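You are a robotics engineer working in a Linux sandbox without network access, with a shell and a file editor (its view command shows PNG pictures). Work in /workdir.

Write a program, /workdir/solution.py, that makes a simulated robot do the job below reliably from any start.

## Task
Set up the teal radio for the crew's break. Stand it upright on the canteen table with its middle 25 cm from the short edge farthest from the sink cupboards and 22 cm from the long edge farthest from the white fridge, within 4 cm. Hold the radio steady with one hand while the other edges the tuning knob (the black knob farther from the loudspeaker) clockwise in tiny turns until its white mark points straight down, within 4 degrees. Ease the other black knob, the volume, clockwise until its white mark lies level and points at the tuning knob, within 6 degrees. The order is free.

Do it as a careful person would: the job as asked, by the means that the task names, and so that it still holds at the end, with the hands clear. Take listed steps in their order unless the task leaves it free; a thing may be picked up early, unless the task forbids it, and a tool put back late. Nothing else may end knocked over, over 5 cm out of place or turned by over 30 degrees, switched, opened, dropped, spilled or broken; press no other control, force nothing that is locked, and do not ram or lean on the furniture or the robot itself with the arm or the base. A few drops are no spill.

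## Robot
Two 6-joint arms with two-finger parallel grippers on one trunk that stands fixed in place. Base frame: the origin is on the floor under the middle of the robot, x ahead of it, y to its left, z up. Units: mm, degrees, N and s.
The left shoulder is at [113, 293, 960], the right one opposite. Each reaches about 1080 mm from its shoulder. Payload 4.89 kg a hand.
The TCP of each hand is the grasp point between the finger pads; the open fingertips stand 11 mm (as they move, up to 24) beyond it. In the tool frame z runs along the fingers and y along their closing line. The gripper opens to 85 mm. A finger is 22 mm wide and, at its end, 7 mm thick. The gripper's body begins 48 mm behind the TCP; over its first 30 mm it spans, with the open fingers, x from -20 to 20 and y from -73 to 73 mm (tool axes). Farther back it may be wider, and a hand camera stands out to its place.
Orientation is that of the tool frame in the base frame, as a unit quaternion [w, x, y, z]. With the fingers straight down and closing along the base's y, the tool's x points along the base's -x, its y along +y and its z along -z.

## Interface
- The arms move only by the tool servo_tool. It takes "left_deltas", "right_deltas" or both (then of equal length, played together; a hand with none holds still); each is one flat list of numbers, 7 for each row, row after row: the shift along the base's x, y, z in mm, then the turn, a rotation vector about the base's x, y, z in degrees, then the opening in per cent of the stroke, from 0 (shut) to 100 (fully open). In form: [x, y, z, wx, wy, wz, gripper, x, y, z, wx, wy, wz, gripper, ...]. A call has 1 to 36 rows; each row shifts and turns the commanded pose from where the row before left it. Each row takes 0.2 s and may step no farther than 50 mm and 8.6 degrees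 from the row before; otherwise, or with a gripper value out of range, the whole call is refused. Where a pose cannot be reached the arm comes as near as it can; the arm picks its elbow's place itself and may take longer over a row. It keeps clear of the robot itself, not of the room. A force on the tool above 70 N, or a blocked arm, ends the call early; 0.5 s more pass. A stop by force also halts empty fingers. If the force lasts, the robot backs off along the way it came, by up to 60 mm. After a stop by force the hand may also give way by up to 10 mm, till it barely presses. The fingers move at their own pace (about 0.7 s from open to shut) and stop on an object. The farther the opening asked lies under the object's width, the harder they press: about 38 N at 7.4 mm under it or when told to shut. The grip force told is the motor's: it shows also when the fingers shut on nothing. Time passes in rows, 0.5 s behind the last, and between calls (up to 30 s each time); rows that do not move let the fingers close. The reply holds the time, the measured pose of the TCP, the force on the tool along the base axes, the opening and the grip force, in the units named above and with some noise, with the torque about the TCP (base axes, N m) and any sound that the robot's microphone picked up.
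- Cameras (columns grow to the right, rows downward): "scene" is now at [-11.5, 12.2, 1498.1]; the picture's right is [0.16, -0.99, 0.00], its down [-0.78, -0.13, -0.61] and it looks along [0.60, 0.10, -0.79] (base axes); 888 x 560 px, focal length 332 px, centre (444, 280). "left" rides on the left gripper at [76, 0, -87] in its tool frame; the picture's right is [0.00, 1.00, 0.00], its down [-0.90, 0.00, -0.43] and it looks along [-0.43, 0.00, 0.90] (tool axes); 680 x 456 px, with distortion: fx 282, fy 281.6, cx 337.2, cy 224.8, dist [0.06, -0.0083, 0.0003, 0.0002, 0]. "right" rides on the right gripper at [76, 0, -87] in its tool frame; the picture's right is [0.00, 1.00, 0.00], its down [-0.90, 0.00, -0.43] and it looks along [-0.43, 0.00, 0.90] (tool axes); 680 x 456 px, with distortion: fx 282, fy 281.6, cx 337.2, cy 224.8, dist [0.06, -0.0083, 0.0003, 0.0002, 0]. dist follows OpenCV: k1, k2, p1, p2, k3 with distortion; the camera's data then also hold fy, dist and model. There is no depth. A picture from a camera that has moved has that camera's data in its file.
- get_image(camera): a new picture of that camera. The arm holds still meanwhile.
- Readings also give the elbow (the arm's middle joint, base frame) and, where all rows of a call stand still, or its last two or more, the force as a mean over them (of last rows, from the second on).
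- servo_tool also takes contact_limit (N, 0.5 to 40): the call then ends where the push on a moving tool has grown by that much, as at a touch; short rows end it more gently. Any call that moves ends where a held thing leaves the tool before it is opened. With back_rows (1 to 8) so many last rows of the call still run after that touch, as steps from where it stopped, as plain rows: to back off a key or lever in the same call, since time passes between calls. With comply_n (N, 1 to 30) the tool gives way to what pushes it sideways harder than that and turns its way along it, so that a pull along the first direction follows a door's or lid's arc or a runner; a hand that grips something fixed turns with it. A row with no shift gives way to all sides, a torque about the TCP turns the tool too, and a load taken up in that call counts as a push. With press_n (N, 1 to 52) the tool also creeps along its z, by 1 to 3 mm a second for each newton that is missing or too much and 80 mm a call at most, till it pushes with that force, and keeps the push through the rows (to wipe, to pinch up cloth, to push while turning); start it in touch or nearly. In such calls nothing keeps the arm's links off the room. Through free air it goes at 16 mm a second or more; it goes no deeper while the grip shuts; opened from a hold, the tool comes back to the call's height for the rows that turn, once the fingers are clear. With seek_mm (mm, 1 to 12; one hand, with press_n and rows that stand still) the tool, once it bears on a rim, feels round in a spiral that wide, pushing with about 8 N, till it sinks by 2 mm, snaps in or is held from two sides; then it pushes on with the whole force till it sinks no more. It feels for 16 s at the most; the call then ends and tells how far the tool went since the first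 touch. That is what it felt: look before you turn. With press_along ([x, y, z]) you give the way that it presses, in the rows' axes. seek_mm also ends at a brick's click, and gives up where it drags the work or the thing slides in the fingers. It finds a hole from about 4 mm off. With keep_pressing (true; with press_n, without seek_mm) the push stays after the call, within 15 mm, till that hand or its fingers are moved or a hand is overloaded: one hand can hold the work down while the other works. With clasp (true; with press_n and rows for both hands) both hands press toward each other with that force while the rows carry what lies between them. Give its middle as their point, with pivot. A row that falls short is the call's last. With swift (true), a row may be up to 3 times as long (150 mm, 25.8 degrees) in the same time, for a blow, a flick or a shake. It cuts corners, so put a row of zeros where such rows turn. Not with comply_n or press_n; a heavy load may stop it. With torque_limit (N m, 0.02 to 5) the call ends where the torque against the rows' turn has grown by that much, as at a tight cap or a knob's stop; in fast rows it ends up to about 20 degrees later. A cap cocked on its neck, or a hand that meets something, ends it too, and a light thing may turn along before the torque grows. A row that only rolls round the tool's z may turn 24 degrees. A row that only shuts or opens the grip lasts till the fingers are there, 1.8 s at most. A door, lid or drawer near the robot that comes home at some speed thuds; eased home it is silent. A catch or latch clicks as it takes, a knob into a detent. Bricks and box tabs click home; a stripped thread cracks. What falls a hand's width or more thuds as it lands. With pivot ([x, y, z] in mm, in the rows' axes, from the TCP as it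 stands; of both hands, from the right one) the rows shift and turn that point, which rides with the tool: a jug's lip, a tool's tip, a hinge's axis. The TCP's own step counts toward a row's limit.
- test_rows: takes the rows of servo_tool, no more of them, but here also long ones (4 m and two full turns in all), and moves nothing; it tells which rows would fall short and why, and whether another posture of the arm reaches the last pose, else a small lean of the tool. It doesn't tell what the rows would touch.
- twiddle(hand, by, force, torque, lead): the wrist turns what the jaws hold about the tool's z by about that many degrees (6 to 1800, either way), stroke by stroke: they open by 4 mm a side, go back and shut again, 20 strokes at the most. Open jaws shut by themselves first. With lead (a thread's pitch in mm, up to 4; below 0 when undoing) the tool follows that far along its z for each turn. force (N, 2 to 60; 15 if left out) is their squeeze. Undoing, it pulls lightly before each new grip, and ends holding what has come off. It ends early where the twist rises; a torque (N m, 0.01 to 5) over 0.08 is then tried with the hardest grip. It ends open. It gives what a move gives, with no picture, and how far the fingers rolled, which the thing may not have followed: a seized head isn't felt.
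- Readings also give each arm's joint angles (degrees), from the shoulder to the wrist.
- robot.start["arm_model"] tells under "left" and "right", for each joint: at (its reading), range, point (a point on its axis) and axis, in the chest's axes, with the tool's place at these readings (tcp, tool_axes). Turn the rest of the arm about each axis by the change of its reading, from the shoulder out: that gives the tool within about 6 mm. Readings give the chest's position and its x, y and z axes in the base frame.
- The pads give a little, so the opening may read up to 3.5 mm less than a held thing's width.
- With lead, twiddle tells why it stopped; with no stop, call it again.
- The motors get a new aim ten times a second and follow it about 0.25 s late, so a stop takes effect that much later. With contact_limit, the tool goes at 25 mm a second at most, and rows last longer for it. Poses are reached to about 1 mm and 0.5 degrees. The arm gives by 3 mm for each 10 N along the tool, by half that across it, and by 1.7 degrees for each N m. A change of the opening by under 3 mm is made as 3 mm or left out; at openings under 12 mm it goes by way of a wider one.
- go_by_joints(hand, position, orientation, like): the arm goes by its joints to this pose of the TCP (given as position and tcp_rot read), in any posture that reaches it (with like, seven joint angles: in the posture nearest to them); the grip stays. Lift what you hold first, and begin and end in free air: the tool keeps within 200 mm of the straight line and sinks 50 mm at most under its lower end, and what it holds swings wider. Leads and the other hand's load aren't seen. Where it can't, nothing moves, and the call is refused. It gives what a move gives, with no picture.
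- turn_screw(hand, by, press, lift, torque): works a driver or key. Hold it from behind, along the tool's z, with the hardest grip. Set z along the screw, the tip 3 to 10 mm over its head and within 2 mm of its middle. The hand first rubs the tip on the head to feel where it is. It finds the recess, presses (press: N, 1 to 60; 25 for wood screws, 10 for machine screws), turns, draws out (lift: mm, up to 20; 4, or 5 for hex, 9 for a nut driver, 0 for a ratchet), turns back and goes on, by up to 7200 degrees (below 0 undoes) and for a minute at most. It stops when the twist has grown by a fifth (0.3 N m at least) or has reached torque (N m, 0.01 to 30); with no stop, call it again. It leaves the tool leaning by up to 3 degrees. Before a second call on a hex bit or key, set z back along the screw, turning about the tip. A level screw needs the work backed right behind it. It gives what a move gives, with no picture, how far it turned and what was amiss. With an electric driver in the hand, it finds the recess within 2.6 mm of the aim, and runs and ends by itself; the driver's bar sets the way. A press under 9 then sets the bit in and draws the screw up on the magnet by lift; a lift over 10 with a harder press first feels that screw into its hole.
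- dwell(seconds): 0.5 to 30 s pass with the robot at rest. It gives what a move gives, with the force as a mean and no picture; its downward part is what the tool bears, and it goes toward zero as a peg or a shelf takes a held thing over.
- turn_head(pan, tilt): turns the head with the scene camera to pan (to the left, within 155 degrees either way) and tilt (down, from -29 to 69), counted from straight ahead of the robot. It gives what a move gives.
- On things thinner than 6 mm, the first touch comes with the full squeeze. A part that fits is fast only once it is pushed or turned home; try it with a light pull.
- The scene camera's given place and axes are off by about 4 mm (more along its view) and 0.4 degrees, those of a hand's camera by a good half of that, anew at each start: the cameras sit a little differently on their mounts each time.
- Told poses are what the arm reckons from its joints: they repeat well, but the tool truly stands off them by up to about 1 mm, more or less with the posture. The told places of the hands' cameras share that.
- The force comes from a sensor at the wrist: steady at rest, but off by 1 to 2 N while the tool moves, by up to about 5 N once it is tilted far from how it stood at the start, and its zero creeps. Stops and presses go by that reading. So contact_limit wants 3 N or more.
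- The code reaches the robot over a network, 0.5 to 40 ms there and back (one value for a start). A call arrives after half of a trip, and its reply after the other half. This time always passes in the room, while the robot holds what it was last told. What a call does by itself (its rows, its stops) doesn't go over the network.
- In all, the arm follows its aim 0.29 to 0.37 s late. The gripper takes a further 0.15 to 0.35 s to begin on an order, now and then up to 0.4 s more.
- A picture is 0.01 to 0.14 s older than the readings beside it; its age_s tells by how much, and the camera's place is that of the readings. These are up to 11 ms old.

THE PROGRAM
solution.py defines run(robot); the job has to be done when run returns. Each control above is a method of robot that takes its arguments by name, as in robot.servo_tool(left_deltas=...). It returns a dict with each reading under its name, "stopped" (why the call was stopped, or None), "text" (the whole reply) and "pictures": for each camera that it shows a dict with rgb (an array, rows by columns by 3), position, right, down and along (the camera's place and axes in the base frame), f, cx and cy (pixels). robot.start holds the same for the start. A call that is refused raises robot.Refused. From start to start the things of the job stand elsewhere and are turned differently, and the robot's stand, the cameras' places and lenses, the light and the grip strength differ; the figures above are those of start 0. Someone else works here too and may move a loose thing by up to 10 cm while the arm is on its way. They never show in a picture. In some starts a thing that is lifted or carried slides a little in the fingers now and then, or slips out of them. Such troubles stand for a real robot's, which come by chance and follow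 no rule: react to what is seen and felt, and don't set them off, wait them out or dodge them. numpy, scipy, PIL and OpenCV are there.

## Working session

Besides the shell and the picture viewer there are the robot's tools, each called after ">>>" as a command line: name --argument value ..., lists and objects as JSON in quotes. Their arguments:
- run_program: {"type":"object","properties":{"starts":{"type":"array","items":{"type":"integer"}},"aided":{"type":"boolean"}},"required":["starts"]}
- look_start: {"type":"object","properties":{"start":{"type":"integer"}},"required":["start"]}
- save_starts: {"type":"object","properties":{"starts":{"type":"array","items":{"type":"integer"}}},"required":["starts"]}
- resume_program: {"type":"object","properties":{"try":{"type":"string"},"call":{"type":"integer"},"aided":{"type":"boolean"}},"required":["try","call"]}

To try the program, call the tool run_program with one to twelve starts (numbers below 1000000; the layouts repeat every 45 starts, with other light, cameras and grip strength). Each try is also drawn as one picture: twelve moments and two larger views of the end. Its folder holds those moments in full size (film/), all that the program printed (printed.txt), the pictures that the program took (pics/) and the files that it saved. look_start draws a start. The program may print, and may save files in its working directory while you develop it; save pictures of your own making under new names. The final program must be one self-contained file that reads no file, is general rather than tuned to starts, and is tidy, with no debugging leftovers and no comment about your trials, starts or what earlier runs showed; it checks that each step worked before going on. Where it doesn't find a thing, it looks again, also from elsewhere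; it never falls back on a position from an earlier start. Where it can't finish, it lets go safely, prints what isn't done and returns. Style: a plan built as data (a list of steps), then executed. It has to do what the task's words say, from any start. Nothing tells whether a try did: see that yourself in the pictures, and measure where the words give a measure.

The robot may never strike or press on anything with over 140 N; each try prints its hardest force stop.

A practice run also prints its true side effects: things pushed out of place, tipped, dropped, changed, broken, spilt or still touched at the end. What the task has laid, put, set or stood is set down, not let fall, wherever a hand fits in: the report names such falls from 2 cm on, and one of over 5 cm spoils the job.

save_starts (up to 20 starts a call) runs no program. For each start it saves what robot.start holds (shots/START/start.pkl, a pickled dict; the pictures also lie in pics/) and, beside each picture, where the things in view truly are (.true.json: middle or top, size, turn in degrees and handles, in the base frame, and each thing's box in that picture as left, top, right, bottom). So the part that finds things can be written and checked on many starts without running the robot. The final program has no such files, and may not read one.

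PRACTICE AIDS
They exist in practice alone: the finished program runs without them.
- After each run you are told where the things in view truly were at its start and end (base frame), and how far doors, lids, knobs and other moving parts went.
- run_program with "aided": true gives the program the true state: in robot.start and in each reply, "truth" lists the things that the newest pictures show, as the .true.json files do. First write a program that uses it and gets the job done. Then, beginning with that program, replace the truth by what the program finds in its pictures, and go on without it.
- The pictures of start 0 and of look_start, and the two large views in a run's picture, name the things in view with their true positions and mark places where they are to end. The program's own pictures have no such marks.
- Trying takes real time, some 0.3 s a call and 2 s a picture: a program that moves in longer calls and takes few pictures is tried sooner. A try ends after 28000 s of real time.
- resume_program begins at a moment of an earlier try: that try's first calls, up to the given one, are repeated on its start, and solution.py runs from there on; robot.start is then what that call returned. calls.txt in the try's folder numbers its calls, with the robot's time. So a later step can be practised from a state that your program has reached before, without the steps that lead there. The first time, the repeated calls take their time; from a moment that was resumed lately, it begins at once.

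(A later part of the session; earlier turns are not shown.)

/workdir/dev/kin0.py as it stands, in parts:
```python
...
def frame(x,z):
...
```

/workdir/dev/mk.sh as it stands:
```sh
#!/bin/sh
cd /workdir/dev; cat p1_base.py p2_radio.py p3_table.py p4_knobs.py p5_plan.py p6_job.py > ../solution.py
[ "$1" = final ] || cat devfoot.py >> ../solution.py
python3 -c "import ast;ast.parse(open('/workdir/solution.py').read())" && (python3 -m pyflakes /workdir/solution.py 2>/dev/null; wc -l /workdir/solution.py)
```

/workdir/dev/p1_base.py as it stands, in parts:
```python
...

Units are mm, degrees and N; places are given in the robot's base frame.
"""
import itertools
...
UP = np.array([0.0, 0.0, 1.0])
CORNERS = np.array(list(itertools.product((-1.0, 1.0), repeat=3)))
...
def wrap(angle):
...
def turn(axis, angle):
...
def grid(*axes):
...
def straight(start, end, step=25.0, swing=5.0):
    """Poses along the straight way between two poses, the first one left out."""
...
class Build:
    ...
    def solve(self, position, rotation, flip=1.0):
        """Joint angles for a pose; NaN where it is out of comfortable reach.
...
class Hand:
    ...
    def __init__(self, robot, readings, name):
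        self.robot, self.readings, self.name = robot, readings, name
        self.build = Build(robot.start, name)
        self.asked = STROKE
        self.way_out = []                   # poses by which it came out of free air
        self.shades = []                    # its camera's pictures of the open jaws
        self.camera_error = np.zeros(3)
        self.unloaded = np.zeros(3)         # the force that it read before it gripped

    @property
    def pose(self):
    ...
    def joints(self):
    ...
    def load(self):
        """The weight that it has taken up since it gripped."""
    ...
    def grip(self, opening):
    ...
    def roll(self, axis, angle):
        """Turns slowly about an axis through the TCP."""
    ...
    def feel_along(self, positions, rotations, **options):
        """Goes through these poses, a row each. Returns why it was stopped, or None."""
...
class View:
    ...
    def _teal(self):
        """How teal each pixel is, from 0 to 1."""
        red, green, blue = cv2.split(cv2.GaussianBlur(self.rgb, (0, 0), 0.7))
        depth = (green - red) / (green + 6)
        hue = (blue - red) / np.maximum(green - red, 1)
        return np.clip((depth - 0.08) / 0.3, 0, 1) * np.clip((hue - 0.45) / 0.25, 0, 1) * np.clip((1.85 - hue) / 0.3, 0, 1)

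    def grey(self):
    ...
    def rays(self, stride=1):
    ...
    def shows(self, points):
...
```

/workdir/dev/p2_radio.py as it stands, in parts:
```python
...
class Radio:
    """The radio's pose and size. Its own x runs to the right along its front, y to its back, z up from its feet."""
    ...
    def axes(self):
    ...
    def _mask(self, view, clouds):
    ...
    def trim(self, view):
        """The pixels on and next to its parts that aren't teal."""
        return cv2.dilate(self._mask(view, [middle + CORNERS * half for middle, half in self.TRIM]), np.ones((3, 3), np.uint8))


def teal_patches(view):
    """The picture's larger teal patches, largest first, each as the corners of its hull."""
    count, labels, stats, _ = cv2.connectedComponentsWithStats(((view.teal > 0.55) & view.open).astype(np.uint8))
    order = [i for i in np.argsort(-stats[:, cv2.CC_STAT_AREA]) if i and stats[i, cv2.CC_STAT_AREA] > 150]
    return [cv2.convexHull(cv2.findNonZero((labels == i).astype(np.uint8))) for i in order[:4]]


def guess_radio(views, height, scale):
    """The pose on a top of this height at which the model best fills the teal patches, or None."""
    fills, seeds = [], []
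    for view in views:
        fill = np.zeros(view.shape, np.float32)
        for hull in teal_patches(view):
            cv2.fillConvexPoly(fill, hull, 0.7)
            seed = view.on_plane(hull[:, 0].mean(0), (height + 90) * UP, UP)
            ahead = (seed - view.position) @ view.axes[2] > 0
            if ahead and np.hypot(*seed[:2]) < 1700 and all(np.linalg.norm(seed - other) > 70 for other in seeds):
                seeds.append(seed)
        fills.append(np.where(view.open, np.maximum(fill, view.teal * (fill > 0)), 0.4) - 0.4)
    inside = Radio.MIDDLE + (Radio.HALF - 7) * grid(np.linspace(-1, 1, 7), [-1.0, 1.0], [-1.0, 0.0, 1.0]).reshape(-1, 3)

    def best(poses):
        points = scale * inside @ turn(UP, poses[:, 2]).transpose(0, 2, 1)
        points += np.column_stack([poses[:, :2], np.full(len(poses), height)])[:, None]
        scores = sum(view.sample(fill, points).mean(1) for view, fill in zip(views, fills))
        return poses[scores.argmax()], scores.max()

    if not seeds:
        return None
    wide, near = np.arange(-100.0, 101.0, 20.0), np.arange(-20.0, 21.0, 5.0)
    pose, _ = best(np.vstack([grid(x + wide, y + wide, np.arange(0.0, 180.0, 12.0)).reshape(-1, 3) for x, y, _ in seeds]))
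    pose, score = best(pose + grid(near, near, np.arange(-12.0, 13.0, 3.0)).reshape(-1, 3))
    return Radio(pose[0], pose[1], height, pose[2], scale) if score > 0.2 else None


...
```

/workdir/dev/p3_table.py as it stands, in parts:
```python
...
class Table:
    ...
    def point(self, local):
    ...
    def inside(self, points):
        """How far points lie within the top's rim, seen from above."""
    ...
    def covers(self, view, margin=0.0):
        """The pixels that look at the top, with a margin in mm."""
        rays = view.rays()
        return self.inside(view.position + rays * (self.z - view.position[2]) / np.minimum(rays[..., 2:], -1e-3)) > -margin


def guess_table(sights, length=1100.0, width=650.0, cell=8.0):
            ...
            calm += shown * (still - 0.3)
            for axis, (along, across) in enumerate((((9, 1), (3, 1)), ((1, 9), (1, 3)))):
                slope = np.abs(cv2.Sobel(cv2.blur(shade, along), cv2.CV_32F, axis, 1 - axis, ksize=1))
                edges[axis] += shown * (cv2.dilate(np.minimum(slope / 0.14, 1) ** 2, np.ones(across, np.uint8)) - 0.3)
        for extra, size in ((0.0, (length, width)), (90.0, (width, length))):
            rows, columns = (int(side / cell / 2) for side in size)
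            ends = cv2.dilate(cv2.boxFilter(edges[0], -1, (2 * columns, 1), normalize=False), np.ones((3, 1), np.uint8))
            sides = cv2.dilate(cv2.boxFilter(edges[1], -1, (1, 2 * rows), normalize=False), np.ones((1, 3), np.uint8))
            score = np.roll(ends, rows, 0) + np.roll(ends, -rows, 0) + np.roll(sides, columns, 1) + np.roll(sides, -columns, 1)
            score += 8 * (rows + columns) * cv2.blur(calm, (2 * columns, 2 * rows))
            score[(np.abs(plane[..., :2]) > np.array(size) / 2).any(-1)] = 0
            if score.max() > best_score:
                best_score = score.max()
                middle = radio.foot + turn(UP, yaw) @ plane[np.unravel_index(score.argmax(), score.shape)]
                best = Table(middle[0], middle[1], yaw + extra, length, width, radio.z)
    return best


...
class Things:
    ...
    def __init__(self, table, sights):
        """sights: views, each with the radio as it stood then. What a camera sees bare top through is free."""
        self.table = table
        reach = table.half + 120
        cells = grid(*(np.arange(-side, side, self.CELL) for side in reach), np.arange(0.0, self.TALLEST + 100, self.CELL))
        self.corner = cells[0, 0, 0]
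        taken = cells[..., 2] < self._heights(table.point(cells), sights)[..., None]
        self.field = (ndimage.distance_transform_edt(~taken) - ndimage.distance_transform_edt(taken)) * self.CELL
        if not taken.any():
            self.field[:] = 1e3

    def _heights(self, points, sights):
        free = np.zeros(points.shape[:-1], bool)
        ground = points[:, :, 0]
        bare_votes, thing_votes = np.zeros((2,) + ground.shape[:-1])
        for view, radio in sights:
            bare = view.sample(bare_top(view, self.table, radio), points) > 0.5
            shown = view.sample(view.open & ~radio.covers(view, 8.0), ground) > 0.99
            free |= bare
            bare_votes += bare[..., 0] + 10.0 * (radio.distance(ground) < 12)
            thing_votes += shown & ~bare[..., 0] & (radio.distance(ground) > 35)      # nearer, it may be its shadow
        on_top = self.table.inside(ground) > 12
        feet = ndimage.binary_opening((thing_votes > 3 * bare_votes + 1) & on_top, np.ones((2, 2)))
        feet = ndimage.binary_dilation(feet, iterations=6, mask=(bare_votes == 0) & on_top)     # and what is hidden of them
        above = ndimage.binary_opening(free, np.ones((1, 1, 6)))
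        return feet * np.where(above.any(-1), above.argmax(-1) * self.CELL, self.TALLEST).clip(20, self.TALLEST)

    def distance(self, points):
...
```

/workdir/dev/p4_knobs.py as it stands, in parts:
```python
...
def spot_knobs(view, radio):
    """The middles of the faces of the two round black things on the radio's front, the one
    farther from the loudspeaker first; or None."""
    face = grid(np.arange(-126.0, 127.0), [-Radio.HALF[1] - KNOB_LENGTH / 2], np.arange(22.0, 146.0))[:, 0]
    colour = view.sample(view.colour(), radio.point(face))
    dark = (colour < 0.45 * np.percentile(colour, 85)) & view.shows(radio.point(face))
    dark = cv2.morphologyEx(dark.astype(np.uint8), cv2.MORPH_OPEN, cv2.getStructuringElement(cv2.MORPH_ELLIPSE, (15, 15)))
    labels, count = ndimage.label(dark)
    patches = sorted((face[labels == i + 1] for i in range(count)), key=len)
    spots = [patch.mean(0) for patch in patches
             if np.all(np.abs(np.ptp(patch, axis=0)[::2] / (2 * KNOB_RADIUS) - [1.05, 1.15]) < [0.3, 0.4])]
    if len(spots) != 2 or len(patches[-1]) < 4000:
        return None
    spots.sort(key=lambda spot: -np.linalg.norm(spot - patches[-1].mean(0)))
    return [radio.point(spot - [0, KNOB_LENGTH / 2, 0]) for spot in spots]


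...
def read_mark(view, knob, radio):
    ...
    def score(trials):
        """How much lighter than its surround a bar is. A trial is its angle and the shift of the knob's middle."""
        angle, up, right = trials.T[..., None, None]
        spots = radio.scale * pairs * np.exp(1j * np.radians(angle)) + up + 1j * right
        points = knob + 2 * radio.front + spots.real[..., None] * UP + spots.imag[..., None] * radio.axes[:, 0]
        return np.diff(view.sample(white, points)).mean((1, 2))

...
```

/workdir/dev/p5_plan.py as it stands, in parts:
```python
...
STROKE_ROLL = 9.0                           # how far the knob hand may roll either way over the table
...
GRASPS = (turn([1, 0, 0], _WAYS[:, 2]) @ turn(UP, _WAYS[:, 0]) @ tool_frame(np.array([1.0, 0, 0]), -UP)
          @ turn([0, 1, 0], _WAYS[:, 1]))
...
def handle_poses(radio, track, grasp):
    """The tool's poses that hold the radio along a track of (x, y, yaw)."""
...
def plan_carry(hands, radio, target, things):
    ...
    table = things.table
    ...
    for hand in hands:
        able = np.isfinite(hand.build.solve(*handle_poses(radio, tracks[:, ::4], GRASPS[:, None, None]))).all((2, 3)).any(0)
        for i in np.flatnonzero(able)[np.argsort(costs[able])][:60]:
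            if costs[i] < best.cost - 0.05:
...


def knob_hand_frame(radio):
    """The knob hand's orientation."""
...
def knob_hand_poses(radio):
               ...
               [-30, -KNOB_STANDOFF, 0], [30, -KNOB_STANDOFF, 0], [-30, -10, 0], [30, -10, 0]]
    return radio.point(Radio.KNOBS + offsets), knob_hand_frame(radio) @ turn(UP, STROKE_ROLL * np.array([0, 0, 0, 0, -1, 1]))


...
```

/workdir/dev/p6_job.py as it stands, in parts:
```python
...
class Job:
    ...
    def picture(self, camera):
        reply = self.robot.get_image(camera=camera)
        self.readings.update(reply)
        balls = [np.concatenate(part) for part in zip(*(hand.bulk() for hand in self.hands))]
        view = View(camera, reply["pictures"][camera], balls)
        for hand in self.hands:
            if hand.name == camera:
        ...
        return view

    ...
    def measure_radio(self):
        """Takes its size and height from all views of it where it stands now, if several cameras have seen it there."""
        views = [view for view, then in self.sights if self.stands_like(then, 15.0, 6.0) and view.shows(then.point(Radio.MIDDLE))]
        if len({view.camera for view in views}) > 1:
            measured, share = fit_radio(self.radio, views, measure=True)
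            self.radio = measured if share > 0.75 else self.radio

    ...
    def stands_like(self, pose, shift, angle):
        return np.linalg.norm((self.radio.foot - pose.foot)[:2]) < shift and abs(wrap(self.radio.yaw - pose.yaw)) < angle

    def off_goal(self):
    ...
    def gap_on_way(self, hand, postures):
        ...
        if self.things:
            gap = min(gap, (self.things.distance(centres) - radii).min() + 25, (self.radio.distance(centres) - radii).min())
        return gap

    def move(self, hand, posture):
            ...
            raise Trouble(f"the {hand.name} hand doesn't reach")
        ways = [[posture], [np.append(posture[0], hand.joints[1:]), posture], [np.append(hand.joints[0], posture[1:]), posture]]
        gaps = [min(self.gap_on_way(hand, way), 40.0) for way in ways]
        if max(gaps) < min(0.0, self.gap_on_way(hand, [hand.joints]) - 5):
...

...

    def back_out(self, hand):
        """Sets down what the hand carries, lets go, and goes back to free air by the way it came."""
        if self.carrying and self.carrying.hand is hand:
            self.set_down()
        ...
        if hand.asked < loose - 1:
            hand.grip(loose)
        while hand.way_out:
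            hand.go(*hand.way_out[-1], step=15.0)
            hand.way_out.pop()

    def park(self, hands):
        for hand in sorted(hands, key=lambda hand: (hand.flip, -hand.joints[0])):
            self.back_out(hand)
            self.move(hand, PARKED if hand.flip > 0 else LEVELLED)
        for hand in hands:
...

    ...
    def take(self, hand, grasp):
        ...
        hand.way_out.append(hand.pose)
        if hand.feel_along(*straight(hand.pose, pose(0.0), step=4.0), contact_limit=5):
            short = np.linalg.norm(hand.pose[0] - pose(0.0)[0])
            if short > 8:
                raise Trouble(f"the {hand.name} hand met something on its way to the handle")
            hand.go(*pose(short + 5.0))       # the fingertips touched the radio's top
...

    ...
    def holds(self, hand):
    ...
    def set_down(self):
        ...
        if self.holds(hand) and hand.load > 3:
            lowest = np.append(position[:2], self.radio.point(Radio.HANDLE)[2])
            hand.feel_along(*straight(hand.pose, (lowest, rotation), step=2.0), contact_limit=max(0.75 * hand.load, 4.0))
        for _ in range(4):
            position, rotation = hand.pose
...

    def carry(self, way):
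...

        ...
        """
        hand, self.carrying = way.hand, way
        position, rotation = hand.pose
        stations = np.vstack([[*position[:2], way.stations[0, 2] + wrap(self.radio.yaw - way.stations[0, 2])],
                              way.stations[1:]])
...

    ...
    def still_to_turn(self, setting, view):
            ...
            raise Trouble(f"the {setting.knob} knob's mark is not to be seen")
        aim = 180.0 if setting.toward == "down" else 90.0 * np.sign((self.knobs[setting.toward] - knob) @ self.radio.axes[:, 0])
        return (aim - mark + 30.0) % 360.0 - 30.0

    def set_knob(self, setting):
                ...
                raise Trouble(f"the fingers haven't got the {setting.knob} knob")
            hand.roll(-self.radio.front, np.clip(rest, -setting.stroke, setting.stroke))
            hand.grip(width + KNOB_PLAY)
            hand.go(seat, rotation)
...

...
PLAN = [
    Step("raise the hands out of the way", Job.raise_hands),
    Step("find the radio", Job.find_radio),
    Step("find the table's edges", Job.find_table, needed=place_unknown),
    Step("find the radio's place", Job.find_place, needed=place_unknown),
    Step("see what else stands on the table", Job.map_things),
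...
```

```bash
cd /workdir/dev; python3 - <<'E'
import re
def sub(f,*pairs):
    s=open(f).read()
    for a,b in pairs:
        assert s.count(a)==1,(f,a,s.count(a))
        s=s.replace(a,b)
    open(f,'w').write(s)
sub('p1_base.py',
('''        return np.clip((depth - 0.08) / 0.3, 0, 1) * np.clip((hue - 0.45) / 0.25, 0, 1) * np.clip((1.85 - hue) / 0.3, 0, 1)
''','''        right_hue = np.clip((hue - 0.45) / 0.25, 0, 1) * np.clip((1.85 - hue) / 0.3, 0, 1)
        return np.clip((depth - 0.08) / 0.3, 0, 1) * right_hue
'''),
('''Units are mm, degrees and N; places are given in the robot's base frame.
''','''The steps are listed in PLAN at the end of the file.
Units are mm, degrees and N; places are given in the robot's base frame.
'''))
sub('p2_radio.py',
('''        return cv2.dilate(self._mask(view, [middle + CORNERS * half for middle, half in self.TRIM]), np.ones((3, 3), np.uint8))
''','''        mask = self._mask(view, [middle + CORNERS * half for middle, half in self.TRIM])
        return cv2.dilate(mask, np.ones((3, 3), np.uint8))
'''),
('''    wide, near = np.arange(-100.0, 101.0, 20.0), np.arange(-20.0, 21.0, 5.0)
    pose, _ = best(np.vstack([grid(x + wide, y + wide, np.arange(0.0, 180.0, 12.0)).reshape(-1, 3) for x, y, _ in seeds]))
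''','''    wide, near, yaws = np.arange(-100.0, 101.0, 20.0), np.arange(-20.0, 21.0, 5.0), np.arange(0.0, 180.0, 12.0)
    pose, _ = best(np.vstack([grid(x + wide, y + wide, yaws).reshape(-1, 3) for x, y, _ in seeds]))
'''),
('    count, labels, stats, _ =','    _, labels, stats, _ ='))
sub('p3_table.py',
('''        return self.inside(view.position + rays * (self.z - view.position[2]) / np.minimum(rays[..., 2:], -1e-3)) > -margin
''','''        lengths = (self.z - view.position[2]) / np.minimum(rays[..., 2:], -1e-3)
        return self.inside(view.position + rays * lengths) > -margin
'''),
('''            score = np.roll(ends, rows, 0) + np.roll(ends, -rows, 0) + np.roll(sides, columns, 1) + np.roll(sides, -columns, 1)
''','''            score = sum(np.roll(ends, sign * rows, 0) + np.roll(sides, sign * columns, 1) for sign in (-1, 1))
'''),
('''        reach = table.half + 120
        cells = grid(*(np.arange(-side, side, self.CELL) for side in reach), np.arange(0.0, self.TALLEST + 100, self.CELL))
''','''        plan = [np.arange(-reach, reach, self.CELL) for reach in table.half + 120]
        cells = grid(*plan, np.arange(0.0, self.TALLEST + 100, self.CELL))
'''),
('''        feet = ndimage.binary_dilation(feet, iterations=6, mask=(bare_votes == 0) & on_top)     # and what is hidden of them
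''','''        feet = ndimage.binary_dilation(feet, iterations=6, mask=(bare_votes == 0) & on_top)   # with their hidden parts
'''))
sub('p4_knobs.py',
('''    dark = cv2.morphologyEx(dark.astype(np.uint8), cv2.MORPH_OPEN, cv2.getStructuringElement(cv2.MORPH_ELLIPSE, (15, 15)))
    labels, count = ndimage.label(dark)
''','''    disc = cv2.getStructuringElement(cv2.MORPH_ELLIPSE, (15, 15))
    labels, count = ndimage.label(cv2.morphologyEx(dark.astype(np.uint8), cv2.MORPH_OPEN, disc))
'''),
('''        """How much lighter than its surround a bar is. A trial is its angle and the shift of the knob's middle."""
''','''        """How much lighter than its surround a bar is, given its angle and the shift of the knob's middle."""
'''))
sub('p5_plan.py',
('''        able = np.isfinite(hand.build.solve(*handle_poses(radio, tracks[:, ::4], GRASPS[:, None, None]))).all((2, 3)).any(0)
''','''        joints = hand.build.solve(*handle_poses(radio, tracks[:, ::4], GRASPS[:, None, None]))
        able = np.isfinite(joints).all((2, 3)).any(0)
'''),
('''    return radio.point(Radio.KNOBS + offsets), knob_hand_frame(radio) @ turn(UP, STROKE_ROLL * np.array([0, 0, 0, 0, -1, 1]))
''','''    rolls = STROKE_ROLL * np.array([0, 0, 0, 0, -1, 1])
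    return radio.point(Radio.KNOBS + offsets), knob_hand_frame(radio) @ turn(UP, rolls)
'''))
sub('p6_job.py',
('''        views = [view for view, then in self.sights if self.stands_like(then, 15.0, 6.0) and view.shows(then.point(Radio.MIDDLE))]
''','''        views = [view for view, then in self.sights
                 if self.stands_like(then, 15.0, 6.0) and view.shows(then.point(Radio.MIDDLE))]
'''),
('''        return np.linalg.norm((self.radio.foot - pose.foot)[:2]) < shift and abs(wrap(self.radio.yaw - pose.yaw)) < angle
''','''        apart = np.linalg.norm((self.radio.foot - pose.foot)[:2])
        return apart < shift and abs(wrap(self.radio.yaw - pose.yaw)) < angle
'''),
('''            gap = min(gap, (self.things.distance(centres) - radii).min() + 25, (self.radio.distance(centres) - radii).min())
''','''            nearest = np.minimum(self.things.distance(centres) + 25, self.radio.distance(centres))
            gap = min(gap, (nearest - radii).min())
'''),
('''        ways = [[posture], [np.append(posture[0], hand.joints[1:]), posture], [np.append(hand.joints[0], posture[1:]), posture]]
''','''        swung, unswung = np.append(posture[0], hand.joints[1:]), np.append(hand.joints[0], posture[1:])
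        ways = [[posture], [swung, posture], [unswung, posture]]
'''),
('''            lowest = np.append(position[:2], self.radio.point(Radio.HANDLE)[2])
            hand.feel_along(*straight(hand.pose, (lowest, rotation), step=2.0), contact_limit=max(0.75 * hand.load, 4.0))
''','''            lowest = np.append(position[:2], self.radio.point(Radio.HANDLE)[2]), rotation
            hand.feel_along(*straight(hand.pose, lowest, step=2.0), contact_limit=max(0.75 * hand.load, 4.0))
'''),
('''        aim = 180.0 if setting.toward == "down" else 90.0 * np.sign((self.knobs[setting.toward] - knob) @ self.radio.axes[:, 0])
''','''        if setting.toward == "down":
            aim = 180.0
        else:
            aim = 90.0 * np.sign((self.knobs[setting.toward] - knob) @ self.radio.axes[:, 0])
'''),
('''    def back_out(self, hand):
        """Sets down what the hand carries, lets go, and goes back to free air by the way it came."""
''','''    def let_go(self, hand):
        """Sets down what the hand carries and opens the jaws a little."""
'''),
('''            hand.grip(loose)
        while hand.way_out:
''','''            hand.grip(loose)

    def back_out(self, hand):
        """Lets go, and goes back to free air by the way it came."""
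        self.let_go(hand)
        while hand.way_out:
'''),
('''        for hand in sorted(hands, key=lambda hand: (hand.flip, -hand.joints[0])):
            self.back_out(hand)
''','''        """Empties these hands and takes them up, the knob hand first."""
        hands = sorted(hands, key=lambda hand: (hand.flip, -hand.joints[0]))
        for hand in hands:
            self.let_go(hand)
        for hand in hands:
            self.back_out(hand)
'''),
('''        hand, self.carrying = way.hand, way
        position, rotation = hand.pose
''','''        hand, self.carrying = way.hand, way
        position = hand.pose[0]
'''))
for f in ('p1_base.py','p2_radio.py','p3_table.py','p4_knobs.py'):
    s=open(f).read(); s=re.sub(r'\btrials\b','choices',s); s=re.sub(r'\btrial\b','choice',s); open(f,'w').write(s)
E
./mk.sh final; awk 'length>120' ../solution.py; md5sum ../solution.py; tail -60 ../solution.py
```

```text
1512 /workdir/solution.py
0d810fe220599a53d6063deda48e1bec  ../solution.py
# ---------------------------------------------------------------- the plan

@dataclass(frozen=True)
class Step:
    text: str
    action: Callable
    arguments: tuple = ()
    needed: Callable = lambda job: True


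def place_unknown(job):
    return job.goal is None


def knobs_unset(job):
    return not job.knobs_set


TUNING = Setting("tuning", toward="down", tolerance=4.0, stroke=4.0)
VOLUME = Setting("volume", toward="tuning", tolerance=6.0, stroke=STROKE_ROLL)

PLAN = [
    Step("raise the hands out of the way", Job.raise_hands),
    Step("find the radio", Job.find_radio),
    Step("find the table's edges", Job.find_table, needed=place_unknown),
    Step("find the radio's place", Job.find_place, needed=place_unknown),
    Step("see what else stands on the table", Job.map_things),
    Step("stand the radio where both hands reach it", Job.bring_to_bench, needed=knobs_unset),
    Step("hold the radio steady", Job.hold, needed=knobs_unset),
    Step("find the knobs", Job.find_knobs, needed=knobs_unset),
    Step("ease the volume knob round", Job.set_knob, (VOLUME,), knobs_unset),
    Step("edge the tuning knob round", Job.set_knob, (TUNING,), knobs_unset),
    Step("check both marks", Job.check_marks, (VOLUME, TUNING), knobs_unset),
    Step("let go of the radio", Job.stand_back),
    Step("stand the radio at its place", Job.bring_to_goal),
    Step("take the hands clear", Job.stand_back),
    Step("check the radio's place", Job.check_place),
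]
TRIES = 4       # for each step. After a trouble the hands are taken clear and the plan is gone through anew.


def run(robot):
    job = Job(robot)
    failed = []
    while not failed or failed.count(failed[-1]) < TRIES:
        steps = [step for step in PLAN if step.needed(job)]
        try:
            while steps:
                steps[0].action(job, *steps[0].arguments)
                steps.pop(0)
            print("Done: the radio stands at its place with both knobs set.")
            return
        except (Trouble, robot.Refused) as trouble:
            print(f"Couldn't {steps[0].text}: {trouble}")
            failed.append(steps[0])
        try:
            job.stand_back()
        except (Trouble, robot.Refused) as trouble:
            print(f"Couldn't take the hands clear: {trouble}")
    print("Not done: " + "; ".join(step.text for step in steps) + ".")
```

>>> run_program --starts '[281,282,286,288,290,295,296,297]'

```text
start 281: the program ran to its end; ended at 259 s after 158 calls; force stops 0; side effects: none; picture: runs/016_start281/film.png
truly, at the start (base frame, mm): radio middle [732.0, 250.0, 836.0], turned -52.0 degrees; canteen table top top [996.0, 54.0, 740.0], turned -38.0 degrees; radio tuning knob middle [753.0, 140.0, 795.0], turned to 140.0 degrees (shut 0.0, open 270.0); radio volume knob middle [724.0, 177.0, 795.0], turned to 40.0 degrees (shut 0.0, open 270.0); spray bottle trigger middle [754.0, 529.0, 965.0], turned to -0.0 degrees (shut 0.0, open 20.0); spray bottle middle [789.0, 518.0, 875.0], turned -18.0 degrees; dish cloth middle [878.0, -12.0, 741.0], its own corners [[789.0, -80.0, 740.0], [790.0, -80.0, 742.0], [882.0, 96.0, 741.0], [880.0, 97.0, 740.0]], 52% lying open
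truly, at the end (base frame, mm): radio middle [698.0, 154.0, 836.0], turned -63.0 degrees; canteen table top top [996.0, 54.0, 740.0], turned -38.0 degrees; radio tuning knob middle [697.0, 42.0, 795.0], turned to 180.2 degrees (shut 0.0, open 270.0); radio volume knob middle [676.0, 84.0, 795.0], turned to 90.0 degrees (shut 0.0, open 270.0); spray bottle trigger middle [754.0, 529.0, 965.0], turned to -0.0 degrees (shut 0.0, open 20.0)
truly, parts that move: radio tuning knob turns from 0 (shut) to 270 (open) degrees: 140 at the start, 140 to 180.4 on the way, 180.2 at the end; radio volume knob turns from 0 (shut) to 270 (open) degrees: 40 at the start, 40 to 90.3 on the way, 90 at the end; spray bottle trigger turns from 0 (shut) to 20 (open) degrees: -0 at the start, -0 to -0 on the way, -0 at the end
Done: the radio stands at its place with both knobs set.

start 282: the program ran to its end; ended at 263 s after 161 calls; force stops 0; side effects: none; picture: runs/016_start282/film.png
truly, at the start (base frame, mm): radio middle [748.0, 321.0, 830.0], turned -5.0 degrees; canteen table top top [973.0, 65.0, 734.0], turned -39.0 degrees; radio tuning knob middle [841.0, 261.0, 790.0], turned to 140.0 degrees (shut 0.0, open 270.0); radio volume knob middle [795.0, 265.0, 790.0], turned to 40.0 degrees (shut 0.0, open 270.0); spray bottle trigger middle [740.0, 544.0, 960.0], turned to -0.0 degrees (shut 0.0, open 20.0); spray bottle middle [775.0, 532.0, 869.0], turned -19.0 degrees; dish cloth middle [853.0, 1.0, 735.0], its own corners [[763.0, -66.0, 735.0], [764.0, -65.0, 736.0], [859.0, 109.0, 736.0], [857.0, 110.0, 735.0]], 52% lying open
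truly, at the end (base frame, mm): radio middle [676.0, 171.0, 830.0], turned -62.0 degrees; canteen table top top [973.0, 65.0, 734.0], turned -39.0 degrees; radio tuning knob middle [678.0, 60.0, 790.0], turned to 180.2 degrees (shut 0.0, open 270.0); radio volume knob middle [655.0, 101.0, 790.0], turned to 90.0 degrees (shut 0.0, open 270.0); spray bottle trigger middle [740.0, 544.0, 960.0], turned to -0.0 degrees (shut 0.0, open 20.0)
truly, parts that move: radio tuning knob turns from 0 (shut) to 270 (open) degrees: 140 at the start, 140 to 180.4 on the way, 180.2 at the end; radio volume knob turns from 0 (shut) to 270 (open) degrees: 40 at the start, 40 to 90.4 on the way, 90 at the end; spray bottle trigger turns from 0 (shut) to 20 (open) degrees: -0 at the start, -0 to -0 on the way, -0 at the end
Done: the radio stands at its place with both knobs set.

start 286: the program ran to its end; ended at 308 s after 181 calls; force stops 0; side effects: none; picture: runs/016_start286/film.png
truly, at the start (base frame, mm): radio middle [848.0, 225.0, 835.0], turned -57.0 degrees; canteen table top top [981.0, -65.0, 739.0], turned -46.0 degrees; radio tuning knob middle [860.0, 114.0, 795.0], turned to 140.0 degrees (shut 0.0, open 270.0); radio volume knob middle [834.0, 153.0, 795.0], turned to 40.0 degrees (shut 0.0, open 270.0); spray bottle trigger middle [802.0, 438.0, 965.0], turned to -0.0 degrees (shut 0.0, open 20.0); dish cloth middle [855.0, -115.0, 740.0], its own corners [[758.0, -171.0, 740.0], [759.0, -171.0, 741.0], [873.0, -8.0, 741.0], [871.0, -7.0, 740.0]], 52% lying open; spray bottle middle [835.0, 422.0, 874.0], turned -26.0 degrees; teaspoon middle [918.0, -294.0, 747.0], turned 24.0 degrees
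truly, at the end (base frame, mm): radio middle [698.0, 76.0, 835.0], turned -67.0 degrees; canteen table top top [981.0, -65.0, 739.0], turned -46.0 degrees; radio tuning knob middle [688.0, -35.0, 795.0], turned to 179.9 degrees (shut 0.0, open 270.0); radio volume knob middle [670.0, 8.0, 795.0], turned to 90.0 degrees (shut 0.0, open 270.0); spray bottle trigger middle [802.0, 438.0, 965.0], turned to -0.0 degrees (shut 0.0, open 20.0)
truly, parts that move: radio tuning knob turns from 0 (shut) to 270 (open) degrees: 140 at the start, 140 to 184.3 on the way, 179.9 at the end; radio volume knob turns from 0 (shut) to 270 (open) degrees: 40 at the start, 40 to 90.3 on the way, 90 at the end; spray bottle trigger turns from 0 (shut) to 20 (open) degrees: -0 at the start, -0 to -0 on the way, -0 at the end
Done: the radio stands at its place with both knobs set.

start 288: the program ran to its end; ended at 292 s after 175 calls; force stops 0; side effects: none; picture: runs/016_start288/film.png
truly, at the start (base frame, mm): radio middle [720.0, 223.0, 826.0], turned -95.0 degrees; canteen table top top [966.0, -41.0, 730.0], turned -43.0 degrees; radio tuning knob middle [659.0, 129.0, 785.0], turned to 140.0 degrees (shut 0.0, open 270.0); radio volume knob middle [663.0, 176.0, 785.0], turned to 40.0 degrees (shut 0.0, open 270.0); spray bottle trigger middle [767.0, 453.0, 955.0], turned to -0.0 degrees (shut 0.0, open 20.0); spray bottle middle [800.0, 439.0, 864.0], turned -23.0 degrees; dish cloth middle [843.0, -97.0, 730.0], its own corners [[748.0, -157.0, 730.0], [750.0, -157.0, 732.0], [856.0, 11.0, 731.0], [854.0, 12.0, 730.0]], 52% lying open
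truly, at the end (base frame, mm): radio middle [678.0, 87.0, 826.0], turned -65.0 degrees; canteen table top top [966.0, -41.0, 730.0], turned -43.0 degrees; radio tuning knob middle [674.0, -24.0, 785.0], turned to 180.3 degrees (shut 0.0, open 270.0); radio volume knob middle [654.0, 18.0, 785.0], turned to 90.0 degrees (shut 0.0, open 270.0); spray bottle trigger middle [767.0, 453.0, 955.0], turned to -0.0 degrees (shut 0.0, open 20.0)
truly, parts that move: radio tuning knob turns from 0 (shut) to 270 (open) degrees: 140 at the start, 140 to 180.4 on the way, 180.3 at the end; radio volume knob turns from 0 (shut) to 270 (open) degrees: 40 at the start, 39.9 to 90.4 on the way, 90 at the end; spray bottle trigger turns from 0 (shut) to 20 (open) degrees: -0 at the start, -0 to -0 on the way, -0 at the end
Done: the radio stands at its place with both knobs set.

start 290: the program ran to its end; ended at 274 s after 161 calls; force stops 0; side effects: none; picture: runs/016_start290/film.png
truly, at the start (base frame, mm): radio middle [754.0, 231.0, 818.0], turned 7.0 degrees; canteen table top top [948.0, -8.0, 722.0], turned -44.0 degrees; radio tuning knob middle [858.0, 193.0, 778.0], turned to 140.0 degrees (shut 0.0, open 270.0); radio volume knob middle [812.0, 187.0, 778.0], turned to 40.0 degrees (shut 0.0, open 270.0); spray bottle trigger middle [753.0, 489.0, 947.0], turned to -0.0 degrees (shut 0.0, open 20.0); spray bottle middle [786.0, 474.0, 857.0], turned -24.0 degrees; dish cloth middle [824.0, -62.0, 723.0], its own corners [[728.0, -121.0, 722.0], [730.0, -121.0, 724.0], [838.0, 45.0, 723.0], [836.0, 47.0, 722.0]], 52% lying open
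truly, at the end (base frame, mm): radio middle [661.0, 124.0, 818.0], turned -63.0 degrees; canteen table top top [948.0, -8.0, 722.0], turned -44.0 degrees; radio tuning knob middle [659.0, 13.0, 778.0], turned to 180.2 degrees (shut 0.0, open 270.0); radio volume knob middle [638.0, 54.0, 778.0], turned to 90.0 degrees (shut 0.0, open 270.0); spray bottle trigger middle [753.0, 489.0, 947.0], turned to -0.0 degrees (shut 0.0, open 20.0)
truly, parts that move: radio tuning knob turns from 0 (shut) to 270 (open) degrees: 140 at the start, 140 to 180.4 on the way, 180.2 at the end; radio volume knob turns from 0 (shut) to 270 (open) degrees: 40 at the start, 39.9 to 90.3 on the way, 90 at the end; spray bottle trigger turns from 0 (shut) to 20 (open) degrees: -0 at the start, -0 to -0 on the way, -0 at the end
Done: the radio stands at its place with both knobs set.

start 295: the program ran to its end; ended at 275 s after 170 calls; force stops 0; side effects: none; picture: runs/016_start295/film.png
truly, at the start (base frame, mm): radio middle [671.0, 261.0, 822.0], turned 111.0 degrees; canteen table top top [948.0, 9.0, 726.0], turned -42.0 degrees; spray bottle trigger middle [734.0, 498.0, 951.0], turned to -0.0 degrees (shut 0.0, open 20.0); dish cloth middle [826.0, -50.0, 727.0], its own corners [[733.0, -113.0, 727.0], [734.0, -113.0, 728.0], [836.0, 58.0, 728.0], [834.0, 59.0, 727.0]], 52% lying open; spray bottle middle [769.0, 484.0, 861.0], turned -22.0 degrees
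truly, at the end (base frame, mm): radio middle [656.0, 130.0, 822.0], turned -62.0 degrees; canteen table top top [948.0, 9.0, 726.0], turned -42.0 degrees; radio tuning knob middle [656.0, 19.0, 782.0], turned to 180.1 degrees (shut 0.0, open 270.0); radio volume knob middle [635.0, 60.0, 782.0], turned to 90.0 degrees (shut 0.0, open 270.0); spray bottle trigger middle [734.0, 498.0, 951.0], turned to -0.0 degrees (shut 0.0, open 20.0)
truly, parts that move: spray bottle trigger turns from 0 (shut) to 20 (open) degrees: -0 at the start, -0 to -0 on the way, -0 at the end; radio tuning knob turns from 0 (shut) to 270 (open) degrees: 140 at the start, 140 to 180.3 on the way, 180.1 at the end; radio volume knob turns from 0 (shut) to 270 (open) degrees: 40 at the start, 40 to 90.3 on the way, 90 at the end
Done: the radio stands at its place with both knobs set.

start 296: the program ran to its end; ended at 326 s after 192 calls; force stops 0; side effects: none; picture: runs/016_start296/film.png
truly, at the start (base frame, mm): radio middle [814.0, 193.0, 818.0], turned -34.0 degrees; canteen table top top [932.0, -75.0, 722.0], turned -44.0 degrees; radio tuning knob middle [866.0, 95.0, 777.0], turned to 140.0 degrees (shut 0.0, open 270.0); radio volume knob middle [827.0, 121.0, 777.0], turned to 40.0 degrees (shut 0.0, open 270.0); dish cloth middle [808.0, -130.0, 723.0], its own corners [[712.0, -188.0, 722.0], [714.0, -189.0, 724.0], [822.0, -22.0, 723.0], [820.0, -21.0, 722.0]], 52% lying open; spray bottle middle [771.0, 406.0, 857.0], turned -24.0 degrees
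truly, at the end (base frame, mm): radio middle [644.0, 57.0, 818.0], turned -71.0 degrees; canteen table top top [932.0, -75.0, 722.0], turned -44.0 degrees; radio tuning knob middle [628.0, -53.0, 777.0], turned to 180.2 degrees (shut 0.0, open 270.0); radio volume knob middle [612.0, -9.0, 777.0], turned to 90.0 degrees (shut 0.0, open 270.0); spray bottle trigger middle [737.0, 421.0, 947.0], turned to -0.0 degrees (shut 0.0, open 20.0)
truly, parts that move: radio tuning knob turns from 0 (shut) to 270 (open) degrees: 140 at the start, 140 to 180.4 on the way, 180.2 at the end; radio volume knob turns from 0 (shut) to 270 (open) degrees: 40 at the start, 40 to 90.3 on the way, 90 at the end; spray bottle trigger turns from 0 (shut) to 20 (open) degrees: -0 at the start, -0 to -0 on the way, -0 at the end
Done: the radio stands at its place with both knobs set.

start 297: the program ran to its end; ended at 280 s after 164 calls; force stops 0; side effects: none; picture: runs/016_start297/film.png
truly, at the start (base frame, mm): radio middle [628.0, 324.0, 827.0], turned 164.0 degrees; canteen table top top [934.0, 73.0, 731.0], turned -38.0 degrees; radio tuning knob middle [547.0, 401.0, 787.0], turned to 140.0 degrees (shut 0.0, open 270.0); radio volume knob middle [592.0, 388.0, 787.0], turned to 40.0 degrees (shut 0.0, open 270.0); spray bottle trigger middle [691.0, 547.0, 956.0], turned to -0.0 degrees (shut 0.0, open 20.0); spray bottle middle [725.0, 536.0, 866.0], turned -18.0 degrees
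truly, at the end (base frame, mm): radio middle [635.0, 175.0, 827.0], turned -59.0 degrees; canteen table top top [934.0, 73.0, 731.0], turned -38.0 degrees; radio tuning knob middle [642.0, 63.0, 787.0], turned to 180.2 degrees (shut 0.0, open 270.0); radio volume knob middle [618.0, 103.0, 787.0], turned to 90.0 degrees (shut 0.0, open 270.0); spray bottle trigger middle [691.0, 547.0, 956.0], turned to -0.0 degrees (shut 0.0, open 20.0)
truly, parts that move: radio tuning knob turns from 0 (shut) to 270 (open) degrees: 140 at the start, 140 to 180.4 on the way, 180.2 at the end; radio volume knob turns from 0 (shut) to 270 (open) degrees: 40 at the start, 40 to 90.3 on the way, 90 at the end; spray bottle trigger turns from 0 (shut) to 20 (open) degrees: -0 at the start, -0 to -0 on the way, -0 at the end
Done: the radio stands at its place with both knobs set.
```

```bash
cd /workdir/dev; cat > off.py <<'E'
import sys,numpy as np
for l in sys.stdin:
    s,x,y,tx,ty,a=map(float,l.split()); a=np.radians(a); R=np.array([[np.cos(a),-np.sin(a)],[np.sin(a),np.cos(a)]])
    e=np.array([x-tx,y-ty])@R+[300,105]; print(int(s),e.round(),round(np.linalg.norm(e),1))
E
python3 off.py <<'E'
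281 698 154 996 54 -38
282 676 171 973 65 -39
286 698 76 981 -65 -46
288 678 87 966 -41 -43
290 661 124 948 -8 -44
295 656 130 948 9 -42
296 644 57 932 -75 -44
297 635 175 934 73 -38
E
cd ../runs/016_start286; ls pics | grep png | tr '\n' ' '; cat pics/$(ls pics | grep right.json | tail -5 | head -1); python3 - <<'E'
import glob,cv2,numpy as np
fs=sorted(glob.glob('pics/*right.png'))[-15:-1]
ims=[]
for f in fs:
    im=cv2.resize(cv2.imread(f)[205:335,270:400],None,fx=2,fy=2,interpolation=cv2.INTER_CUBIC); cv2.putText(im,f[5:8],(4,18),0,.6,(0,255,255),1); ims.append(im)
ims.append(ims[0]*0)
cv2.imwrite('/tmp/a.png',np.vstack([np.hstack(ims[i:i+5]) for i in (0,5,10)]))
E
```

```text
281 [4. 0.] 3.6
282 [2. 0.] 2.5
286 [ 2. -1.] 2.1
288 [2. 2.] 3.0
290 [2. 1.] 1.9
295 [ 2. -0.] 2.1
296 [ 1. -0.] 1.1
297 [2. 1.] 2.0
000_left.png 000_right.png 000_scene.png 007_scene.png 009_left.png 013_right.png 016_left.png 021_right.png 025_left.png 028_right.png 033_left.png 037_left.png 041_left.png 052_left.png 056_left.png 059_left.png 063_left.png 067_left.png 073_left.png 077_left.png 084_left.png 088_left.png 097_right.png 099_right.png 101_right.png 106_right.png 112_right.png 118_right.png 123_right.png 129_right.png 135_right.png 141_right.png 146_right.png 152_right.png 157_right.png 163_right.png 168_right.png 174_right.png 179_right.png 185_right.png 190_right.png 194_right.png 196_right.png 209_scene.png 211_left.png 214_right.png {"position": [595.3, -74.6, 875.5], "right": [0.3858, -0.9226, 0.0], "down": [-0.4533, -0.1896, -0.871], "along": [0.8036, 0.336, -0.4913], "f": 282.0, "cx": 337.2, "cy": 224.8, "fy": 281.6, "dist": [0.06, -0.0083, 0.0003, 0.0002, 0], "model": "radial", "age_s": 0.122}
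```

View /tmp/a.png

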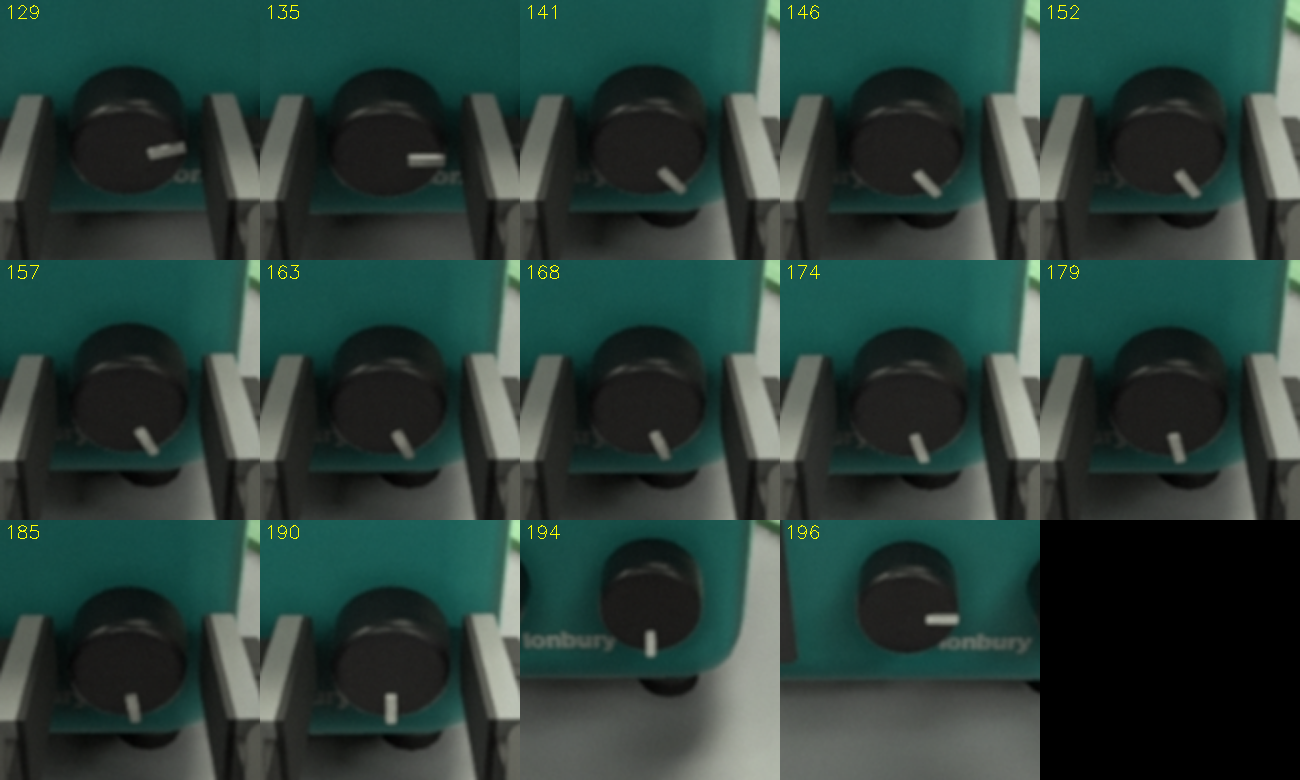

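```bash
cd /workdir/dev; python3 - <<'E'
import pickle
st,log,state=pickle.load(open('/workdir/runs/015_start226/log.pkl','rb'))
print({k:v for k,v in log[-1][3].items() if 'left' not in k and 'right' not in k}); print([k for k in st])
print([(n,[v for k,v in rd.items() if 'sound' in k or 'hear' in k]) for s,c,p,rd,th,n in log][18:30])
E
grep -h "\['" ../runs/01[345]*/dev.txt | sed 's/.* \(w[0-9.]* g[0-9.]*\) r .* \(w[0-9.]* g[0-9.]*\) t[0-9.]*/\1 \2/' | cut -c1-100 | sed 's/\.[0-9]//g' | awk '{print ($1=="w11"?$3:$1), $5,$6,$7}' | sort | uniq -c
```

```text
{'stopped': None, 'clock': 270.8, 'chest position': [0.0, -0.0, 960.0], 'chest axes': [[1.0, 0.0, 0.0], [0.0, 1.0, 0.0], [0.0, 0.0, 1.0]], 'head pan, tilt': [1.9, 46.9], 'taken': '', 'heard': 'click'}
['stopped', 'text', 'clock', 'left_position', 'left_tcp_rot', 'left_wrist_force', 'left_torque', 'left_grip_width', 'left_gripper_force', 'left_joint angles', 'left_elbow', 'right_position', 'right_tcp_rot', 'right_wrist_force', 'right_torque', 'right_grip_width', 'right_gripper_force', 'right_joint angles', 'right_elbow', 'chest position', 'chest axes', 'head pan, tilt', 'truth', 'arm_model']
[(70, []), (75, []), (80, []), (85, []), (90, []), (95, ['click']), (100, ['click']), (105, ['click']), (110, ['click']), (115, ['click']), (120, ['click']), (125, ['click'])]
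     24 w33 ['click']  
     23 w34 ['click']  
      1 w35 ['click']  
```

```bash
cd /workdir/runs/016_start286; grep get_image calls.txt | tail -8; cat > /workdir/solution.py <<'E'
def run(robot):
    def now(r): return [t.get('now') for t in r.get('truth', []) if 'knob' in t['name']], r.get('heard'), r['clock']
    print(now(robot.start))
    print(now(robot.get_image(camera='right')))
    print(now(robot.servo_tool(right_deltas=[0,0,0,0,0,0,100*22.5/85])))
    print(now(robot.get_image(camera='right')))
E
```

```text
148 254.5 s get_image
153 260.6 s get_image
158 266.8 s get_image
162 272.1 s get_image
164 274.1 s get_image
175 300.1 s get_image
177 302.1 s get_image
180 306.3 s get_image
```

>>> resume_program --try "016_start286" --call 153 --aided true

```text
start 286: the program crashed; ended at 261 s after 1 calls; force stops 0; side effects: radio is still touched; picture: runs/017_start286/film.png
truly, at the start (base frame, mm): radio middle [848.0, 225.0, 835.0], turned -57.0 degrees; canteen table top top [981.0, -65.0, 739.0], turned -46.0 degrees; radio tuning knob middle [860.0, 114.0, 795.0], turned to 140.0 degrees (shut 0.0, open 270.0); radio volume knob middle [834.0, 153.0, 795.0], turned to 40.0 degrees (shut 0.0, open 270.0); spray bottle trigger middle [802.0, 438.0, 965.0], turned to -0.0 degrees (shut 0.0, open 20.0); dish cloth middle [855.0, -115.0, 740.0], its own corners [[758.0, -171.0, 740.0], [759.0, -171.0, 741.0], [873.0, -8.0, 741.0], [871.0, -7.0, 740.0]], 52% lying open; spray bottle middle [835.0, 422.0, 874.0], turned -26.0 degrees; teaspoon middle [918.0, -294.0, 747.0], turned 24.0 degrees
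truly, at the end (base frame, mm): radio middle [698.0, 76.0, 835.0], turned -67.0 degrees; canteen table top top [981.0, -65.0, 739.0], turned -46.0 degrees; radio tuning knob middle [688.0, -35.0, 795.0], turned to 171.6 degrees (shut 0.0, open 270.0); radio volume knob middle [670.0, 8.0, 795.0], turned to 90.0 degrees (shut 0.0, open 270.0); dish cloth middle [855.0, -115.0, 740.0], its own corners [[758.0, -171.0, 740.0], [759.0, -171.0, 741.0], [873.0, -8.0, 741.0], [871.0, -7.0, 740.0]], 52% lying open; teaspoon middle [918.0, -294.0, 747.0], turned 24.0 degrees; spray bottle middle [835.0, 422.0, 874.0], turned -26.0 degrees; bread roll middle [1077.0, -104.0, 764.0]; side plate middle [1083.0, -105.0, 749.0], turned -46.0 degrees
truly, parts that move: radio tuning knob turns from 0 (shut) to 270 (open) degrees: 140 at the start, 140 to 171.6 on the way, 171.6 at the end; radio volume knob turns from 0 (shut) to 270 (open) degrees: 40 at the start, 40 to 90.3 on the way, 90 at the end; spray bottle trigger turns from 0 (shut) to 20 (open) degrees: -0 at the start, -0 to -0 on the way, -0 at the end
([171.6, 90.0], None, 260.6)
Traceback (most recent call last):
  File "solution.py", line 4, in run
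    print(now(robot.get_image(camera='right')))
          ~~~^^^^^^^^^^^^^^^^^^^^^^^^^^^^^^^^^
  File "solution.py", line 2, in now
    def now(r): return [t.get('now') for t in r.get('truth', []) if 'knob' in t['name']], r.get('heard'), r['clock']
                                                                                                          ~^^^^^^^^^
KeyError: 'clock'
```

```bash
cd /workdir; sed -i "s/r\['clock'\]/r.get('clock')/" solution.py
```

```text
(no output)
```

>>> resume_program --try "016_start286" --call 153 --aided true

```text
start 286: the program ran to its end; ended at 263 s after 3 calls; force stops 0; side effects: radio tuning is still touched; radio is still touched; picture: runs/018_start286/film.png
truly, at the start (base frame, mm): radio middle [848.0, 225.0, 835.0], turned -57.0 degrees; canteen table top top [981.0, -65.0, 739.0], turned -46.0 degrees; radio tuning knob middle [860.0, 114.0, 795.0], turned to 140.0 degrees (shut 0.0, open 270.0); radio volume knob middle [834.0, 153.0, 795.0], turned to 40.0 degrees (shut 0.0, open 270.0); spray bottle trigger middle [802.0, 438.0, 965.0], turned to -0.0 degrees (shut 0.0, open 20.0); dish cloth middle [855.0, -115.0, 740.0], its own corners [[758.0, -171.0, 740.0], [759.0, -171.0, 741.0], [873.0, -8.0, 741.0], [871.0, -7.0, 740.0]], 52% lying open; spray bottle middle [835.0, 422.0, 874.0], turned -26.0 degrees; teaspoon middle [918.0, -294.0, 747.0], turned 24.0 degrees
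truly, at the end (base frame, mm): radio middle [698.0, 76.0, 835.0], turned -67.0 degrees; canteen table top top [981.0, -65.0, 739.0], turned -46.0 degrees; radio tuning knob middle [688.0, -35.0, 795.0], turned to 173.8 degrees (shut 0.0, open 270.0); radio volume knob middle [670.0, 8.0, 795.0], turned to 90.0 degrees (shut 0.0, open 270.0); dish cloth middle [855.0, -115.0, 740.0], its own corners [[758.0, -171.0, 740.0], [759.0, -171.0, 741.0], [873.0, -8.0, 741.0], [871.0, -7.0, 740.0]], 52% lying open; teaspoon middle [918.0, -294.0, 747.0], turned 24.0 degrees; spray bottle middle [835.0, 422.0, 874.0], turned -26.0 degrees; bread roll middle [1077.0, -104.0, 764.0]; side plate middle [1083.0, -105.0, 749.0], turned -46.0 degrees
truly, parts that move: radio tuning knob turns from 0 (shut) to 270 (open) degrees: 140 at the start, 140 to 173.8 on the way, 173.8 at the end; radio volume knob turns from 0 (shut) to 270 (open) degrees: 40 at the start, 40 to 90 on the way, 90 at the end; spray bottle trigger turns from 0 (shut) to 20 (open) degrees: -0 at the start, -0 to -0 on the way, -0 at the end
([171.6, 90.0], None, 260.6)
([171.6, 90.0], None, None)
([173.8, 90.0], None, 262.7)
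([173.8, 90.0], None, None)
```

```bash
cd /workdir/dev; python3 - <<'E'
def sub(f,*pairs):
    s=open(f).read()
    for a,b in pairs:
        assert s.count(a)==1,(f,a,s.count(a))
        s=s.replace(a,b)
    open(f,'w').write(s)
sub('p1_base.py',
('''        self.unloaded = np.zeros(3)         # the force that it read before it gripped
''','''        self.unloaded = np.zeros(3)         # the force that it read before it gripped
        self.heard = ""                     # the sounds during its last move
'''),
('''        self.readings.update(reply)
        return reply["stopped"]
''','''        self.readings.update(reply)
        self.heard = reply.get("heard") or ""
        return reply["stopped"]
'''))
sub('p6_job.py',
('''            hand.roll(-self.radio.front, np.clip(rest, -setting.stroke, setting.stroke))
''','''            if "click" not in hand.heard:       # a click means that it has moved on into a detent since the look
                hand.roll(-self.radio.front, np.clip(rest, -setting.stroke, setting.stroke))
'''),
('''contact_limit=5):
                break
''','''contact_limit=5):
                print("The radio slid or met something on its way." if self.holds(hand) else "The radio slipped out.")
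                break
'''))
E
./mk.sh final; awk 'length>120' ../solution.py; md5sum ../solution.py
```

```text
1516 /workdir/solution.py
d6bbf846198540c09c67dd57afcdeb42  ../solution.py
```

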